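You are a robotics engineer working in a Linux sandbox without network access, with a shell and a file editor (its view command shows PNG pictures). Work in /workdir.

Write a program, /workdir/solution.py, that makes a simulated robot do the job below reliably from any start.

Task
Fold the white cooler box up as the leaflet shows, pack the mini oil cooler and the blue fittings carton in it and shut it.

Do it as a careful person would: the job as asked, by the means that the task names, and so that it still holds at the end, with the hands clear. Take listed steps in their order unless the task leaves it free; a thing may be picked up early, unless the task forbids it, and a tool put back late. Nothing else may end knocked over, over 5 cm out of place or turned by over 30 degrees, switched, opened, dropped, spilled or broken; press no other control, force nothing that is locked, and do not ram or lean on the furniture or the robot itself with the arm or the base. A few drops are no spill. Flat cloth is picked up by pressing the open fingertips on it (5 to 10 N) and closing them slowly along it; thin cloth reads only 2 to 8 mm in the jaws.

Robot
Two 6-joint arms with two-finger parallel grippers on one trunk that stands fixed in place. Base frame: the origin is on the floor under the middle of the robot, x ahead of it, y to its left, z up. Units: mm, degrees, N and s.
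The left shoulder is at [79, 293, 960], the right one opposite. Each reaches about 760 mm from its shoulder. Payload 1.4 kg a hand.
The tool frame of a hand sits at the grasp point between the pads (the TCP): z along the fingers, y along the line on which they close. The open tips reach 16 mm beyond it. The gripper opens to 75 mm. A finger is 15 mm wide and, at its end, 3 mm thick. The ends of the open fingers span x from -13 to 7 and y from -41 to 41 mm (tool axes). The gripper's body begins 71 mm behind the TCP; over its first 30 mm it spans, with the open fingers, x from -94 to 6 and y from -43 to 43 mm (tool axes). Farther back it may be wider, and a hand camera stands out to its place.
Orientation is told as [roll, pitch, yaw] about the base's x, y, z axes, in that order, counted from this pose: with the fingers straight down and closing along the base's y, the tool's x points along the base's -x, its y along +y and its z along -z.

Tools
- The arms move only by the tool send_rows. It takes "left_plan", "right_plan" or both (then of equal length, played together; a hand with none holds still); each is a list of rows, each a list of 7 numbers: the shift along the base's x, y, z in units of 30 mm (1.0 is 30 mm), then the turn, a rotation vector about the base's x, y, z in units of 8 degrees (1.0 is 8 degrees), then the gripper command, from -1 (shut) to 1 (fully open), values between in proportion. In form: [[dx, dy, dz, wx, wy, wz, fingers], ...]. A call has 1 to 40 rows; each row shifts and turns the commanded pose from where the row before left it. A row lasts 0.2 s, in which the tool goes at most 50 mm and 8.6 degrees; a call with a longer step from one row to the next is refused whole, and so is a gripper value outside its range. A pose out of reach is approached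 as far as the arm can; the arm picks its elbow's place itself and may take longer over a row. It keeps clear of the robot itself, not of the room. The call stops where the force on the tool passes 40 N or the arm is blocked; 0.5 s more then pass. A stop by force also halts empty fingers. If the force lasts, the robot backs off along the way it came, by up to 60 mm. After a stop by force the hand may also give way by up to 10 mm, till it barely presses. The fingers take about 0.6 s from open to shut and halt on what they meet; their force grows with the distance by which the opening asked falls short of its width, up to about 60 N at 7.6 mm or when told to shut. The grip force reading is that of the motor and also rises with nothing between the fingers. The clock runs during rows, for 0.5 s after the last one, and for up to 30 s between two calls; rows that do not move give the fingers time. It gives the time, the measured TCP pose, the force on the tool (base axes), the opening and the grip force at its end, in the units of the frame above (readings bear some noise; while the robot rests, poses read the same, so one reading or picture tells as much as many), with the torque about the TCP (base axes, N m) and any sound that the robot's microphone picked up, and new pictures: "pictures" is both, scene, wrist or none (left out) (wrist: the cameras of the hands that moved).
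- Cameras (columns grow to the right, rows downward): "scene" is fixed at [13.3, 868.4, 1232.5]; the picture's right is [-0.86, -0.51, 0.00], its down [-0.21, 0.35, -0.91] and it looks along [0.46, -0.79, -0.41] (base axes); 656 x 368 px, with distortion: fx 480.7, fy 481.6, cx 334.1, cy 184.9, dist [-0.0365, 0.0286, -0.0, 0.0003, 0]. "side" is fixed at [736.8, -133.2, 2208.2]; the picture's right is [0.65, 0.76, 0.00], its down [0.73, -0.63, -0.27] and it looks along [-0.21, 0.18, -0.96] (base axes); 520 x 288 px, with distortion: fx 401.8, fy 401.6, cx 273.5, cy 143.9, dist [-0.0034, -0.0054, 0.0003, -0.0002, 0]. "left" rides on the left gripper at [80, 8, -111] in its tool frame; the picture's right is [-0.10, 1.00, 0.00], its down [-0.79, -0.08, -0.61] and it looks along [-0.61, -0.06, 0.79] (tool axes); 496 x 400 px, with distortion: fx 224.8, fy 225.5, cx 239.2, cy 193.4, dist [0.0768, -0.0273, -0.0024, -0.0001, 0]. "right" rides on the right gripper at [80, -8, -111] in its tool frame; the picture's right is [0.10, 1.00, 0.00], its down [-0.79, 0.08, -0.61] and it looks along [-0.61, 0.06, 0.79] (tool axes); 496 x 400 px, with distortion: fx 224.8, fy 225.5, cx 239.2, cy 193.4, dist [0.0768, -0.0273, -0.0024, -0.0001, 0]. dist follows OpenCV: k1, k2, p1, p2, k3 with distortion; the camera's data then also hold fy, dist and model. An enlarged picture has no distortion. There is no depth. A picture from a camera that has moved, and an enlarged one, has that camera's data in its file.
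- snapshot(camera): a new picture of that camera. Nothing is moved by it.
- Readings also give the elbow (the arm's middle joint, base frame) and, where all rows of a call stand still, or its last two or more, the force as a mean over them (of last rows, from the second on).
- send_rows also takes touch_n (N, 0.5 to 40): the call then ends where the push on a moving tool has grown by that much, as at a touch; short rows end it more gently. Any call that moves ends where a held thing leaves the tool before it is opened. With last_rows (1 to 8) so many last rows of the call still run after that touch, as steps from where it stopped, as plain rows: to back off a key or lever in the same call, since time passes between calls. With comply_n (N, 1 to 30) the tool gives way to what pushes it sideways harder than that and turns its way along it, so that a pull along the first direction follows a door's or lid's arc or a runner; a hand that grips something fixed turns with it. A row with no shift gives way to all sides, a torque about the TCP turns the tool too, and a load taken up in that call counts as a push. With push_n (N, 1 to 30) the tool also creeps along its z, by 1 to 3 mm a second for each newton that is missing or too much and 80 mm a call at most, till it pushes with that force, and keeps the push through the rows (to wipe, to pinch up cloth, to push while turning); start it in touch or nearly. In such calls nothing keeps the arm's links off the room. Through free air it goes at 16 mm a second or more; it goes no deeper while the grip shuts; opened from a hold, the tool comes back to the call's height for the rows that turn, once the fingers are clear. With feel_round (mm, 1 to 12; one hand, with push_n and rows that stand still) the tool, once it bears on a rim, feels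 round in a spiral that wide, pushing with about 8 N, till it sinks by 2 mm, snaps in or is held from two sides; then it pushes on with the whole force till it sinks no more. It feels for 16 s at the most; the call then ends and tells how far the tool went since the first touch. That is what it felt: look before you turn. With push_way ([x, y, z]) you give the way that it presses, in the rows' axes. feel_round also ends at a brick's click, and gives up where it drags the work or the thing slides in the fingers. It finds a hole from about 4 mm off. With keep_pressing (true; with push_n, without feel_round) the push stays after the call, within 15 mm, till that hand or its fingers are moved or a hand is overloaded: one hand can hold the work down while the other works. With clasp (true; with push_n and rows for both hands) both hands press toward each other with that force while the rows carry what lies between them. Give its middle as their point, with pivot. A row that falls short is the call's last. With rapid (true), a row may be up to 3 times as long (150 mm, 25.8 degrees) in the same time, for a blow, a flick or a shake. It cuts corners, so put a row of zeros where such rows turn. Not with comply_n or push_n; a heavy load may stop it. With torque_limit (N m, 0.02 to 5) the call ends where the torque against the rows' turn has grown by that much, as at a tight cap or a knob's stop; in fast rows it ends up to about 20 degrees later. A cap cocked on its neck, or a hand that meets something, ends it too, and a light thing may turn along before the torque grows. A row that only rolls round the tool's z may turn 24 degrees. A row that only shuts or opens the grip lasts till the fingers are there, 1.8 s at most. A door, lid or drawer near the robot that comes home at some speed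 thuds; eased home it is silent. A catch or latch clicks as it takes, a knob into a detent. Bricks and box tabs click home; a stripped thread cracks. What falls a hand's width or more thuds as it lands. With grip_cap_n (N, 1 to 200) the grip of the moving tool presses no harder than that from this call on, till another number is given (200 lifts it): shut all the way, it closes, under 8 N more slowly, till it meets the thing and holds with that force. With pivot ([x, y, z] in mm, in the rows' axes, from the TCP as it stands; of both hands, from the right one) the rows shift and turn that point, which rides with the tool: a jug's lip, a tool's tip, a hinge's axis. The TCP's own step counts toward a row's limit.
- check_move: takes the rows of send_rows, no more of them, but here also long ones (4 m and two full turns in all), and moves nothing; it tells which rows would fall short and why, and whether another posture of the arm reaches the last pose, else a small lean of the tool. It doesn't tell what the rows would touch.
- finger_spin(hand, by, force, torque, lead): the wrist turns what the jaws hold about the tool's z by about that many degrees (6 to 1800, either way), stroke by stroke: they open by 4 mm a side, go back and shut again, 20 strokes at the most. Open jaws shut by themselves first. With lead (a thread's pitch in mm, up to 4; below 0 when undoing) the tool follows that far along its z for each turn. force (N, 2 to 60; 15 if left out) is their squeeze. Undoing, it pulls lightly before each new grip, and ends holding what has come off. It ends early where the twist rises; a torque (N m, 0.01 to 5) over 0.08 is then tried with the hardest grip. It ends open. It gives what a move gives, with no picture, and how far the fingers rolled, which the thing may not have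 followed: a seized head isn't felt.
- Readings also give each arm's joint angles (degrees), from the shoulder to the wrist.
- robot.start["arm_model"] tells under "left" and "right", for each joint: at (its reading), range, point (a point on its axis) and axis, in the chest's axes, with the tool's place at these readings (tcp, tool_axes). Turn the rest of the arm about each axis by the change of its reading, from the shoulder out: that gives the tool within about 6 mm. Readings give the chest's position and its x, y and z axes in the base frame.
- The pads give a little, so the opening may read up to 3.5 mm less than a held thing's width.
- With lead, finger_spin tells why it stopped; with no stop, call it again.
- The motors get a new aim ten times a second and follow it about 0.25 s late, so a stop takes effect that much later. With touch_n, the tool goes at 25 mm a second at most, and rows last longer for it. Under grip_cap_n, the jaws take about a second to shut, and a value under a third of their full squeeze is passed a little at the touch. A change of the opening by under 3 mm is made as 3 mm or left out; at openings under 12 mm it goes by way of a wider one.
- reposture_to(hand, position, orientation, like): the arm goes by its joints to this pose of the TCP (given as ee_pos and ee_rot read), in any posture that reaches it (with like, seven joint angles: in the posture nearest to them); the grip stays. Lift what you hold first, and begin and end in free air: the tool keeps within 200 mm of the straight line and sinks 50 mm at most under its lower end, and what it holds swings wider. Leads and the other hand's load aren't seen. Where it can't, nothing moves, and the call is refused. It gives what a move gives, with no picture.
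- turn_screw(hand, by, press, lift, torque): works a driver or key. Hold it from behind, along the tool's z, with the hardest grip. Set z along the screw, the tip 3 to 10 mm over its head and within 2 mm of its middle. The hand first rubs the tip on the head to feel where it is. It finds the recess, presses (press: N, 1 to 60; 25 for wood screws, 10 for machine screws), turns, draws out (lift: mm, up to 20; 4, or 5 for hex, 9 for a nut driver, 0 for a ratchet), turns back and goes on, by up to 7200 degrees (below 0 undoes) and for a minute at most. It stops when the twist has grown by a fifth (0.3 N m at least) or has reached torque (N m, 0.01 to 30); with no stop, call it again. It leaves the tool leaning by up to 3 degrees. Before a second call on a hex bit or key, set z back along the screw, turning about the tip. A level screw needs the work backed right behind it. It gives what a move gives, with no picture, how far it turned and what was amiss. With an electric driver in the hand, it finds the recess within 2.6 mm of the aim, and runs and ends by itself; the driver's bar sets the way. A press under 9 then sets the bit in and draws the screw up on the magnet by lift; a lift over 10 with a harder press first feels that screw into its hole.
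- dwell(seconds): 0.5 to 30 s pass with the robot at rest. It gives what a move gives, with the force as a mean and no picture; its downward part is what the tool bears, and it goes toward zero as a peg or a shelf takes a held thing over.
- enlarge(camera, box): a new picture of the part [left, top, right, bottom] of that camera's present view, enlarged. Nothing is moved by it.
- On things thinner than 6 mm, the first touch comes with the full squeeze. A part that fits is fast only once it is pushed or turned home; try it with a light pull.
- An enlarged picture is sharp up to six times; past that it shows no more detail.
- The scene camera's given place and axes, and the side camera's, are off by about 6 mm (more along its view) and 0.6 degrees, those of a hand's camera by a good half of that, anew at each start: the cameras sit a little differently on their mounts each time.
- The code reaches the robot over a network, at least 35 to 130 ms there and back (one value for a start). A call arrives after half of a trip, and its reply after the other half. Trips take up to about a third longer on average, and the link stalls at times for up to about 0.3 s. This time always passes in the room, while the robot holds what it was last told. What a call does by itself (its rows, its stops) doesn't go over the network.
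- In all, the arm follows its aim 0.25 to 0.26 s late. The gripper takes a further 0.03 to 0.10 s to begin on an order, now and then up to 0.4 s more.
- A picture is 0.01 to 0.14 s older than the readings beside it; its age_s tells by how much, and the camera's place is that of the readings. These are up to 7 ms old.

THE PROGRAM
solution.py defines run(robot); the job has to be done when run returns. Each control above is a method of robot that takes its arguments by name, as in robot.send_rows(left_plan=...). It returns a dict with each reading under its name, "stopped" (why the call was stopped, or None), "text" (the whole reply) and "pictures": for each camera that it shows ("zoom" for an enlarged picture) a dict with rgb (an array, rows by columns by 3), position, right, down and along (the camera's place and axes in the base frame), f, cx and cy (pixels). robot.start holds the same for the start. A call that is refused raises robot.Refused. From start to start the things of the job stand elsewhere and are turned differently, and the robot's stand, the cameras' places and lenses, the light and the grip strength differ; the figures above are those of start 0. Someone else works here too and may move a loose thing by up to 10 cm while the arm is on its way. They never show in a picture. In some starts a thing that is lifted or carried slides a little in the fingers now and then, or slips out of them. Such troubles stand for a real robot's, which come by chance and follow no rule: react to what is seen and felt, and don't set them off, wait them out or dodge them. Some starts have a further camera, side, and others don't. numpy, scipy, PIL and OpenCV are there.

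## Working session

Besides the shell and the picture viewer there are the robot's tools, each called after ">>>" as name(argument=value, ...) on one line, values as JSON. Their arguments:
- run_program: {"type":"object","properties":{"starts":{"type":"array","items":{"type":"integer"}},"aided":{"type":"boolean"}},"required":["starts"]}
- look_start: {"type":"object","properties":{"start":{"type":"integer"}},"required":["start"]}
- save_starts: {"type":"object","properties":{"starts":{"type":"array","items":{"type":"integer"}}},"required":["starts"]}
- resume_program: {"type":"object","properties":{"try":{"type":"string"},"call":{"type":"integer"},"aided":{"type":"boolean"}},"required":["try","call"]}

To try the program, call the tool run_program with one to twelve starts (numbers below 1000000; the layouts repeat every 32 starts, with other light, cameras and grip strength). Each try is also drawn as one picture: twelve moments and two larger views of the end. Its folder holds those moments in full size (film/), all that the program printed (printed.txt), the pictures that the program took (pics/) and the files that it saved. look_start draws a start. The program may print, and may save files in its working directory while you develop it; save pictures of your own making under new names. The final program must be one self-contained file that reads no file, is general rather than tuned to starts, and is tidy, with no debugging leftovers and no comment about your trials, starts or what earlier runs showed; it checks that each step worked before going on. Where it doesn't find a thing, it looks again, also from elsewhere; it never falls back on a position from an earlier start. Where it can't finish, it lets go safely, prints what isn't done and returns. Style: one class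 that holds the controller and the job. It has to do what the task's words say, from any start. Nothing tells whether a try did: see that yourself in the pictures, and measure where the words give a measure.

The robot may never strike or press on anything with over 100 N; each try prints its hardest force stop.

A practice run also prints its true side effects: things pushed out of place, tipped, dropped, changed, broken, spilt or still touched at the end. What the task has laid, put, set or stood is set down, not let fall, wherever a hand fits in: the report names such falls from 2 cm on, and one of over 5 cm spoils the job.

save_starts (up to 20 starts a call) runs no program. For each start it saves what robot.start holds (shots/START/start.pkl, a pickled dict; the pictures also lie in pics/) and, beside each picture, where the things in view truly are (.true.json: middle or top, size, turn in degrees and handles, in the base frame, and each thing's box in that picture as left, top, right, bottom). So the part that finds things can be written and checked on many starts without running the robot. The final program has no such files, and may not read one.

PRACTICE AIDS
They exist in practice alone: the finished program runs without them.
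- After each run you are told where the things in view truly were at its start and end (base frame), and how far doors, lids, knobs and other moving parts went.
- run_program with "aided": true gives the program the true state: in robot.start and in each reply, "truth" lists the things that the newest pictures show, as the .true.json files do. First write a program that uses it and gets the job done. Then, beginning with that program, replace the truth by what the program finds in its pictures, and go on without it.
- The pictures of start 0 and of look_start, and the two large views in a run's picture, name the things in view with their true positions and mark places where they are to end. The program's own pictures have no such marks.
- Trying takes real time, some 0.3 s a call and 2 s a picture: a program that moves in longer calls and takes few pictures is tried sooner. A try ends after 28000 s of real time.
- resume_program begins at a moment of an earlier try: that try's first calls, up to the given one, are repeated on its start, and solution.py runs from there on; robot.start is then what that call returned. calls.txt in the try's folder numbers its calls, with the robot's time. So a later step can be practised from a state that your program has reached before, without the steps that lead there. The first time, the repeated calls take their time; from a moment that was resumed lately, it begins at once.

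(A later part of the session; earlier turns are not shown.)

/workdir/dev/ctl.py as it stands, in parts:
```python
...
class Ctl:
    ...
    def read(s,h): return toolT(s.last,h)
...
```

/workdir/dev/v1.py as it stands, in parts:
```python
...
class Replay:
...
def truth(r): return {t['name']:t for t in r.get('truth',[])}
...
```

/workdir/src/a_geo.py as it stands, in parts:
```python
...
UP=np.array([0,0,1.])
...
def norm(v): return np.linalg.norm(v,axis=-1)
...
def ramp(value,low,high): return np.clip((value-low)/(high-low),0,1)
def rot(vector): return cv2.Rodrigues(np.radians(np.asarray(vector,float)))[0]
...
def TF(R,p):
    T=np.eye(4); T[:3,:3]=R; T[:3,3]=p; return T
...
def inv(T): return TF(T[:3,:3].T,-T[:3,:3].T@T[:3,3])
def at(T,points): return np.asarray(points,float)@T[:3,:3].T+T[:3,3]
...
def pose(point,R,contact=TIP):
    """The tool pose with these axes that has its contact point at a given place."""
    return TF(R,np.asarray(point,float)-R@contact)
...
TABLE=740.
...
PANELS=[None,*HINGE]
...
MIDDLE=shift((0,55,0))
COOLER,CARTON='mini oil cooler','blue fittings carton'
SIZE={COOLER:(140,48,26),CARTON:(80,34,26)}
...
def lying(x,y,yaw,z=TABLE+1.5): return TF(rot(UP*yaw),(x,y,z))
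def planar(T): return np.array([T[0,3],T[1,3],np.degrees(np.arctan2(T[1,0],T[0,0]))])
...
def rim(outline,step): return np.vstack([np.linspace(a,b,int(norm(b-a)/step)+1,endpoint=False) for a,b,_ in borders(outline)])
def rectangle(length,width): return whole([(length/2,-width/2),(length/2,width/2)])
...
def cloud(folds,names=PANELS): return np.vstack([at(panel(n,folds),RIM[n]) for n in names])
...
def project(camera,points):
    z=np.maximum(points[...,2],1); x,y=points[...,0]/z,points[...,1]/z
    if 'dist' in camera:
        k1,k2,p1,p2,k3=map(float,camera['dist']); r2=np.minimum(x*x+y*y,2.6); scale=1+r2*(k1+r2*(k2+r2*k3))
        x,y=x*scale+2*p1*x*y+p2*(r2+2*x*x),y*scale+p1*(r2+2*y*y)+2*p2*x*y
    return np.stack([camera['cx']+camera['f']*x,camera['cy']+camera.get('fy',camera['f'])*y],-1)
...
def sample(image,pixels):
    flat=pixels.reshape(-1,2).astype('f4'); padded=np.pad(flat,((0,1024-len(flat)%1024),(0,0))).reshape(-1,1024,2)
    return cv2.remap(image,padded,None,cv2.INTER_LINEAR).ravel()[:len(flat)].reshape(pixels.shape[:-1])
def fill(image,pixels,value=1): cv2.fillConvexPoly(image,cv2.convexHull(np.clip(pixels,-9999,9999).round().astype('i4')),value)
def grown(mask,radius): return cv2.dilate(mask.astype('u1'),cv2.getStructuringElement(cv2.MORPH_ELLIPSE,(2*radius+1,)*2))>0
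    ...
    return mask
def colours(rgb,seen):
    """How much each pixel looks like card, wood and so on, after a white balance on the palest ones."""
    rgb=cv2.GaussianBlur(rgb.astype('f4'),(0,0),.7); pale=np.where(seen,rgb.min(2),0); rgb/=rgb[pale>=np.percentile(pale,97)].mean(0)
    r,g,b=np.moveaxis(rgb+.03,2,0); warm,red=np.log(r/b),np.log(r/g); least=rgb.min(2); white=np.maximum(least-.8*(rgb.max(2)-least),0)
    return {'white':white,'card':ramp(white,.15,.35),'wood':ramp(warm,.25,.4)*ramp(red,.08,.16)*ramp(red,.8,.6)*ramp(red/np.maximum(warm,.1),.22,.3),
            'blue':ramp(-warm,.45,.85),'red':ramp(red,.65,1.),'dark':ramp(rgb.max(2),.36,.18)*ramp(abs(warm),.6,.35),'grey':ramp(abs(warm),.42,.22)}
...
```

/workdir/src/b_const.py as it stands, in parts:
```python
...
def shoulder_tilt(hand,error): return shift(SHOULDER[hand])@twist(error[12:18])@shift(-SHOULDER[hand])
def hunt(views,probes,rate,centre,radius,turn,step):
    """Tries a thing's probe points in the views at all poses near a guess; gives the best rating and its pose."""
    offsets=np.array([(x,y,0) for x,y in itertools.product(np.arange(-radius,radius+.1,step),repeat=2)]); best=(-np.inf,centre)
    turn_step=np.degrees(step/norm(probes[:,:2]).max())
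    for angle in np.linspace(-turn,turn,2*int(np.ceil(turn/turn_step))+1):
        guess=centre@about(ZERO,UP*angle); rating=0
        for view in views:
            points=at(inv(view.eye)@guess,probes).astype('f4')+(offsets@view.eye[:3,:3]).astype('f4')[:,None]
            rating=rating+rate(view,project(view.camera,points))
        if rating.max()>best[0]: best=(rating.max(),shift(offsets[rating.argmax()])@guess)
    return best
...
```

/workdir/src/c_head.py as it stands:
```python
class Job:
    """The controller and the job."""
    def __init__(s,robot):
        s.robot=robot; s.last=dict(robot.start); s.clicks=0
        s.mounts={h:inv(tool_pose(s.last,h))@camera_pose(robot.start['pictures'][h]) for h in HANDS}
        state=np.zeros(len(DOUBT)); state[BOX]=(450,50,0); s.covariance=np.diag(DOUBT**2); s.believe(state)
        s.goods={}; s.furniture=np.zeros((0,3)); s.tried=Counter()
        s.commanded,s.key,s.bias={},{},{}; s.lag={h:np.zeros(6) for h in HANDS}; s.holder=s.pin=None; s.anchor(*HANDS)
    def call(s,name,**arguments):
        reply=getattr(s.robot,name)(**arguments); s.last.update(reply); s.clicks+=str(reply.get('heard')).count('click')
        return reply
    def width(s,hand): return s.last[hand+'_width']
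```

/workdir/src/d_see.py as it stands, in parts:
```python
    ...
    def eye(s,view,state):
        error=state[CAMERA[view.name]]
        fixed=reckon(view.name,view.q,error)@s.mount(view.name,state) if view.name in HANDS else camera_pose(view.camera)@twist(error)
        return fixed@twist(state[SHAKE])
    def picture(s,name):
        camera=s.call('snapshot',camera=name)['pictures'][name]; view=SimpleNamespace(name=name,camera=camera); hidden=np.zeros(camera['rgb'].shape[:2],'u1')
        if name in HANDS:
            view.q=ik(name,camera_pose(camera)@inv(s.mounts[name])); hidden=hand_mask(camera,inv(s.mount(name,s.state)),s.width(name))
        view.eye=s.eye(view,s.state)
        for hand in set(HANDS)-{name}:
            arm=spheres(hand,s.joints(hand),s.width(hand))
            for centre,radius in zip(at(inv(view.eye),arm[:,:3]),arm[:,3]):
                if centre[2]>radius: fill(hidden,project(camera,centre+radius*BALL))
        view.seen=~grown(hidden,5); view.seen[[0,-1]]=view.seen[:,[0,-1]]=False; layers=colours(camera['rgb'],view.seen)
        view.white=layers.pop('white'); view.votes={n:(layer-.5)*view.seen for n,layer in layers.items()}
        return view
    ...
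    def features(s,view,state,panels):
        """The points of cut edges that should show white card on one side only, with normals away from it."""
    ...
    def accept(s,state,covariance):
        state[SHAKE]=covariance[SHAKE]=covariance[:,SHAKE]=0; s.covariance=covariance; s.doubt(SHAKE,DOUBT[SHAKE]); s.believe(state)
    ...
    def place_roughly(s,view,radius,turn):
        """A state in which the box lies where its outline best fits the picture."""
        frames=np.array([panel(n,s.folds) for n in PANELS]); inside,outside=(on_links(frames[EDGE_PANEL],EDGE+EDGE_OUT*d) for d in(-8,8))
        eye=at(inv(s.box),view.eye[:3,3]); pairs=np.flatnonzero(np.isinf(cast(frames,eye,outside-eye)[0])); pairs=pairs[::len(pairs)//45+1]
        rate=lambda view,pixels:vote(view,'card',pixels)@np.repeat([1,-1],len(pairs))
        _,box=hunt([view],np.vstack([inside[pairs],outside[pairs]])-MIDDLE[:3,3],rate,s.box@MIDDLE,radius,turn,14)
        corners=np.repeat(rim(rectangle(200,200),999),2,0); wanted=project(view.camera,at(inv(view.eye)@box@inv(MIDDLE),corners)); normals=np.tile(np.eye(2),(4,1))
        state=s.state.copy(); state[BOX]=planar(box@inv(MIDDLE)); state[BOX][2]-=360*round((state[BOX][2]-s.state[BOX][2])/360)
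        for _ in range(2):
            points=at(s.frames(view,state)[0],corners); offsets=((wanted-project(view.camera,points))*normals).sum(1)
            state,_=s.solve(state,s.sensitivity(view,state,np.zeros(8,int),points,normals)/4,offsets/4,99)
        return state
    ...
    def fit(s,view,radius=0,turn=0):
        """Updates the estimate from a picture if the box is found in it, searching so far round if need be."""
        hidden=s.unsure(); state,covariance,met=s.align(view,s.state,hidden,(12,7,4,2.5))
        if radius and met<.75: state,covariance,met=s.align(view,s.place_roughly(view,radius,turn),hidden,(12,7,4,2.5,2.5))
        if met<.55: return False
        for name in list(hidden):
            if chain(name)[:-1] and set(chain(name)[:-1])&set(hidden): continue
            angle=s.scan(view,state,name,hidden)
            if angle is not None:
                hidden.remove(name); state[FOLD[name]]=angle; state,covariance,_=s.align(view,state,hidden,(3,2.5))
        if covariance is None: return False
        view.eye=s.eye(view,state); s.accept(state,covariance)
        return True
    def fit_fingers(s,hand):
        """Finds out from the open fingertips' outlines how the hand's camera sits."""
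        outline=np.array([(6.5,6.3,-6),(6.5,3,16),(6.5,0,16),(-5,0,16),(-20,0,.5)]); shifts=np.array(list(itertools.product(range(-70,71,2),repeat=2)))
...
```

View /tmp/m.png

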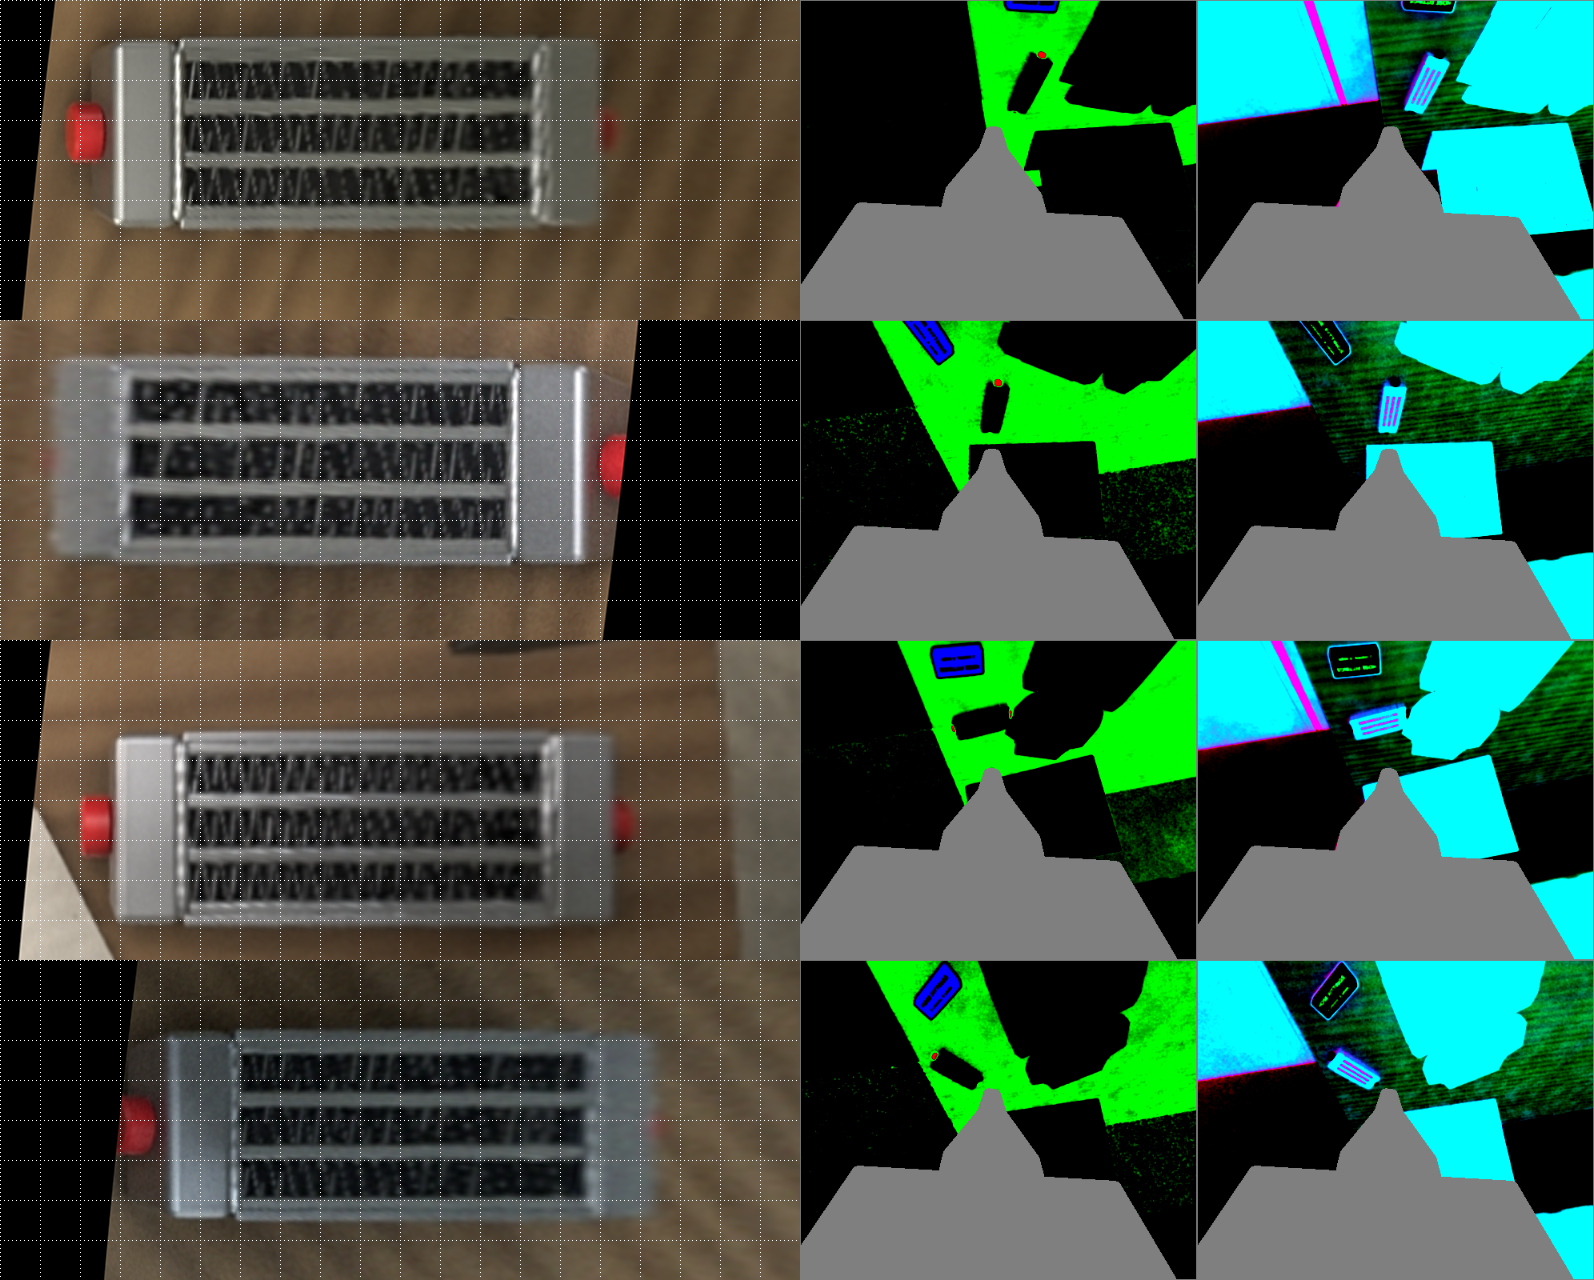

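```bash
cd /workdir; python3 - <<'E'
p='src/b_const.py'; t=open(p).read()
t=t[:t.index('def hunt')]+'''def around(centre,radius,step):
    """A grid of places round a pose."""
    offsets=np.arange(-radius,radius+.1,step); return centre[:3,3]+[(x,y,0) for x in offsets for y in offsets]
def hunt(view,probes,rate,places,guess,turn,step):
    """Tries a thing's probe points at these places, turned both ways from a guess; gives the best rating and pose."""
    best=(-np.inf,guess); seen=at(inv(view.eye),places).astype('f4')[:,None]; count=int(np.ceil(np.radians(turn)*norm(probes[:,:2]).max()/step))
    for angle in np.linspace(-turn,turn,2*count+1):
        R=guess[:3,:3]@rot(UP*angle); rating=rate(view,project(view.camera,seen+(probes@R.T@view.eye[:3,:3]).astype('f4')))
        if rating.max()>best[0]: best=(rating.max(),TF(R,places[rating.argmax()]))
    return best
def vote(view,colour,pixels):
    """From -0.5 to 0.5 by how much the pixels have that colour; 0 where they are hidden."""
    return sample(view.votes[colour],pixels)
def on_top(xs,ys,z=26): return [(x,y,z) for x in xs for y in ys]
def rate_cooler(view,pixels):
    """Dark fins in a grey frame, between red caps."""
    fins,frame,caps=np.split(pixels,[15,33],1); mean=lambda colour,part:vote(view,colour,part).mean(1)
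    return mean('dark',fins)-mean('dark',frame)+.4*mean('grey',frame)+.2*mean('red',caps)-.1
def rate_carton(view,pixels):
    """Blue inside its outline and none beside it."""
    inside,high,low=np.split(vote(view,'blue',pixels),3,1); return inside.mean(1)-np.minimum(high,low).mean(1)
def ring(length,width,z): return on_top((-27,-9,9,27),(-width,width),z)+on_top((-length,length),(-9,0,9),z)
LOOKS={COOLER:('dark',rate_cooler,np.array(on_top((-41,-20,0,20,41),(-13.5,0,13.5))+on_top((-25,25),(-21,-6.7,6.7,21))+on_top((-48,48),(-13.5,-4,0,4,13.5))+on_top((-66,66),(0,),17))),
       CARTON:('blue',rate_carton,np.array(ring(38,15,26)+ring(42,19,26)+ring(42,19,0)))}
CELL=5
CHART=np.stack(np.meshgrid(np.arange(140,860.,CELL),np.arange(-480,640.,CELL),[TABLE],indexing='ij'),-1)[:,:,0]
def footprint(*parts):
    """The cells of the chart that the hulls of these sets of points cover."""
    mask=np.zeros(CHART.shape[:2],'u1')
    for points in parts: fill(mask,((points-CHART[0,0])/CELL)[:,1::-1])
    return mask>0
def box_footprint(box,folds): return footprint(*(at(box,cloud(folds,[n])) for n in PANELS))
def outline_of(name,T):
    """Points round and along the top of one of the goods."""
    length,width,height=SIZE[name]; return at(T,np.vstack([rim(rectangle(length,w),9) for w in(width,width/3)])+UP*height)
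'''
open(p,'w').write(t)
p='src/a_geo.py'; t=open(p).read()
t=t.replace('''def colours(rgb,seen):
    """How much each pixel looks like card, wood and so on, after a white balance on the palest ones."""
    rgb=cv2.GaussianBlur(rgb.astype('f4'),(0,0),.7); pale=np.where(seen,rgb.min(2),0); rgb/=rgb[pale>=np.percentile(pale,97)].mean(0)
''','''def colours(rgb,card):
    """How much each pixel looks like card, wood and so on, given the colour that card has in this camera."""
    rgb=cv2.GaussianBlur((rgb/card).astype('f4'),(0,0),.7)
''').replace("'card':ramp(white,.15,.35)","'card':ramp(white,.22,.42)").replace(".22,.3),",".25,.33),")
open(p,'w').write(t)
p='src/d_see.py'; t=open(p).read()
t=t.replace("layers=colours(camera['rgb'],view.seen)\n","pale=camera['rgb'].min(2)*view.seen\n        layers=colours(camera['rgb'],s.card.get(name,camera['rgb'][pale>=np.percentile(pale,97)].mean(0)))\n")
t=t.replace("_,box=hunt([view],np.vstack([inside[pairs],outside[pairs]])-MIDDLE[:3,3],rate,s.box@MIDDLE,radius,turn,14)","_,box=hunt(view,np.vstack([inside[pairs],outside[pairs]])-MIDDLE[:3,3],rate,around(s.box@MIDDLE,radius,14),s.box,turn,14)")
t=t.replace("""s.accept(state,covariance)
        return True""","""s.accept(state,covariance)
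        if view.name not in s.card:
            _,_,pixels,normals=s.features(view,state,np.ones(len(PANELS),bool)); s.card[view.name]=np.array([np.percentile(sample(c,pixels-4*normals),75) for c in cv2.split(view.camera['rgb'])])
        return True""")
t+='''    def spot(s,name,views,radius):
        """Finds one of the goods within a radius of where it was; says whether it did."""
        colour,rate,probes=LOOKS[name]; was=s.goods.get(name,lying(480,0,0,TABLE)); best=(.5,None)
        for view in views:
            places=around(was,radius,4); tops=project(view.camera,at(inv(view.eye),places+UP*26)); places=places[sample(grown(view.votes[colour]>0,3).astype('f4'),tops)>0]
            if len(places):
                _,guess=hunt(view,probes,rate,places,was,90 if radius>30 else 20,4); best=max(best,hunt(view,probes,rate,around(guess,5,1),guess,5,1),key=lambda found:found[0])
        if best[1] is not None: s.goods[name]=best[1]
        return best[1] is not None
    def chart(s,views):
        """Maps the table's near and right edges and whatever else stands on it."""
        seen=lambda colour:np.array([vote(view,colour,project(view.camera,at(inv(view.eye),CHART))) for view in views])
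        free=(seen('wood').max(0)>0)|grown(box_footprint(s.box,s.folds)|footprint(*(outline_of(*thing) for thing in s.goods.items())),3)
        free=grown(~grown(~grown(free,1),4),3); free=~grown(~grown(free,4),4); labels=cv2.connectedComponents(free.astype('u1'))[1]; free=labels==np.bincount(labels[free]).argmax()
        s.edges=np.array([CHART[(free.sum(1)>25).argmax(),0,0],CHART[0,(free.sum(0)>25).argmax(),1]])
        s.blocked=~free&(CHART[...,:2]>s.edges+15).all(2); s.blocked=grown(~grown(~s.blocked,3),3); low=CHART[s.blocked&grown(free,2)][::3]
        leaflet=grown(~grown(~(s.blocked&(seen('card').max(0)>0)),3),3); foot=[CHART[column.argmax(),j] for j,column in enumerate(leaflet.T) if column.any() and j%3==0]
        s.furniture=np.vstack([low+UP*15,low+UP*42,*(np.reshape(foot,(-1,3))+(.45*z,0,z) for z in range(60,200,25))])
'''
open(p,'w').write(t)
p='src/c_head.py'; t=open(p).read(); t=t.replace("s.goods={};","s.card={}; s.goods={};"); open(p,'w').write(t)
E
python3 dev/v1.py | tail -8 | cut -c1-60; cat > /tmp/b.py <<'E'
import sys; sys.path.insert(0,'/workdir/dev')
from v1 import *
ims=[]
for n in(0,2,5,7,10,13,14,19):
    L=pickle.load(open(f'/workdir/runs/065_start{n}/log.pkl','rb')); R=Replay(L); s=Job(R); V=[]
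    for i,h in((2,'left'),(4,'right'),(7,'left'),(8,'right')):
        R.i=i; s.last.update(L[i-1][2]); v=s.picture(h); s.fit(v,*((70,10) if V else(280,180))); V.append(v)
    for v in V: v.eye=s.eye(v,s.state)
    t=time.time(); o=''; b=truth(R.start)['white cooler box']; G=lying(*b['centre'][:2],b['yaw'])@inv(s.box)
    def err(name,r):
        g=truth(r)[name]; e=planar(inv(lying(*g['centre'][:2],g['yaw']))@G@s.goods[name]); e[2]=(e[2]+90)%180-90; return e.round(1)
    for name in SIZE: o+=' %s %s'%(s.spot(name,V,380),err(name,R.start))
    t=time.time()-t; s.chart(V)
    for name,i in((COOLER,10),(CARTON,12)):
        R.i=i; s.last.update(L[i-1][2]); v=s.picture('right'); s.fit(v); o+=' %s %s'%(s.spot(name,[v],120),err(name,L[i][2]))
    print(n,o,s.edges,'%.1fs'%t)
    im=np.max([cv2.remap(v.camera['rgb']*v.seen[...,None],project(v.camera,at(inv(v.eye),CHART)).astype('f4'),None,1) for v in V],0); im[s.blocked]//=np.array([1,2,2],'u1')
    im=cv2.resize(im,None,fx=2,fy=2)
    for p in s.furniture: cv2.circle(im,tuple((((p-CHART[0,0])/CELL*2)[1::-1]).astype(int).tolist()),0,(255,255,0) if p[2]<790 else(0,255,255))
    e=((s.edges-CHART[0,0,:2])/CELL*2).astype(int); im[e[0]]=im[:,e[1]]=255; ims.append(im[::-1,::-1])
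cv2.imwrite('/tmp/m.png',np.vstack([np.hstack(ims[:4]),np.hstack(ims[4:])])[...,::-1])
E
python3 /tmp/b.py
```

```text
0  True 1.00 True 0.98 True 0.99 True 0.96 True 1.00 [-10.83
2  True 0.93 True 0.93 True 0.95 True 0.98 True 0.98 [-4.89 
5  True 1.00 True 1.00 True 1.00 True 1.00 True 1.00 [-5.98 
7  True 1.00 True 1.00 True 1.00 True 1.00 True 0.97 [4.84 1
10  True 1.00 True 1.00 True 1.00 True 1.00 True 1.00 [1.47 
13  True 1.00 True 1.00 True 1.00 True 1.00 True 1.00 [ 2.75
14  True 0.99 True 0.98 True 1.00 True 0.98 True 0.99 [-0.11
19  True 0.97 True 0.93 True 0.98 True 0.99 True 1.00 [-7.8 
0  True [ 5.4 -0.5  0.4] True [-0.1 -1.5 -0.4] True [-1.7  2.7  0.4] True [-0.7  1.5  2.1] [ 210. -210.] 1.6s
2  True [ 0.2  2.2 -0.2] True [0.9 1.2 0.1] True [ 6.6 -0.5  2.4] True [5.1 1.4 1.3] [ 225. -195.] 1.7s
5  True [ 0.3 -0.6  0.3] True [ 0.3  0.9 -0.5] True [-0.3  2.3 -2.3] True [6.3 2.3 0.7] [ 245. -300.] 1.3s
7  True [-4.2  0.5  0.3] True [ 22.5  -4.4 -83.3] True [5.4 4.9 1.1] True [1.3 2.1 0.2] [ 195. -190.] 1.5s
10  True [-2.8  1.7 -1.4] True [ 2.8  2.  -0.5] True [0.8 1.3 1.1] True [ 2.9 -1.6  0.8] [ 255. -350.] 1.5s
13  True [-3.5 -0.4  0.1] True [0.1 1.9 0.1] True [-15.4  -6.4  -2.4] True [5.1 0.7 0.1] [ 225. -345.] 1.4s
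14  True [-0.9 -0.6  0.9] True [-1.3  0.2  1. ] True [-10.4   6.1  -0.8] True [-3.7  6.   0.7] [ 225. -295.] 1.8s
19  True [ 4.3  2.  -0.1] True [-2.3  0.6  0.2] True [-1.   1.3  0.8] True [ 1.5  2.9 -0.1] [ 245. -155.] 1.8s
```

View /tmp/m.png

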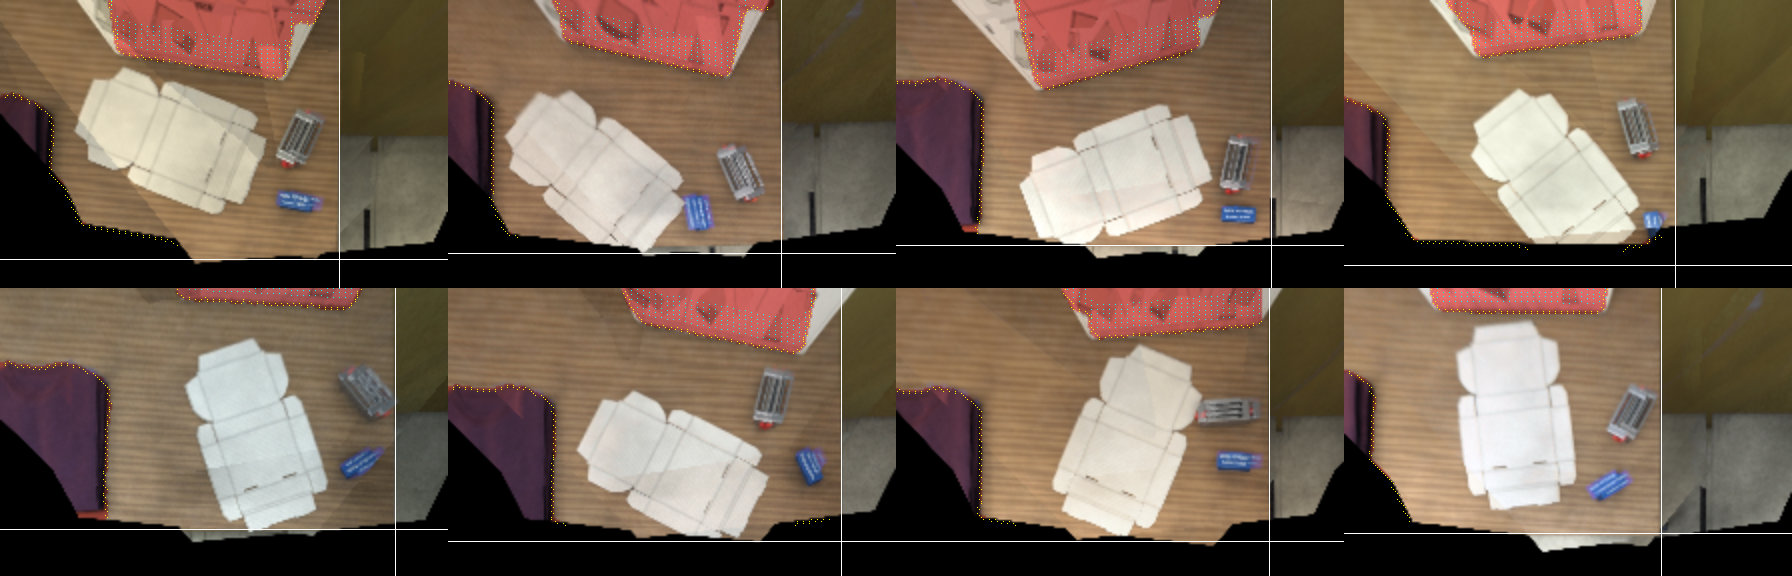

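```bash
cd /workdir; ls; ls src dev; wc -l src/* dev/job.py dev/aid.py dev/dry.py; cat dev/build.py
```

```text
dev
pics
runs
shots
solution.py
src
start0
dev:
__pycache__
aid.py
base.py
blk.py
build.py
built.py
cal.pkl
ctl.py
dry.py
e1.py
e2.py
fold.py
geo.py
job.py
lay.py
lg.py
m1.png
m2.png
map.py
map2.py
map3.py
model.pkl
mont.py
ortho.png
ortho.py
t1.py
t2.py
t3.py
t3b.py
t4.py
t5.py
t6.py
t7.py
t8.py
v1.py

src:
a_geo.py
b_const.py
c_head.py
d_see.py
e_move.py
  261 src/a_geo.py
   50 src/b_const.py
   12 src/c_head.py
  153 src/d_see.py
    1 src/e_move.py
  474 dev/job.py
   36 dev/aid.py
   41 dev/dry.py
 1028 total
import glob
open('/workdir/dev/built.py','w').write(''.join(open(f).read() for f in sorted(glob.glob('/workdir/src/?_*.py'))))
```

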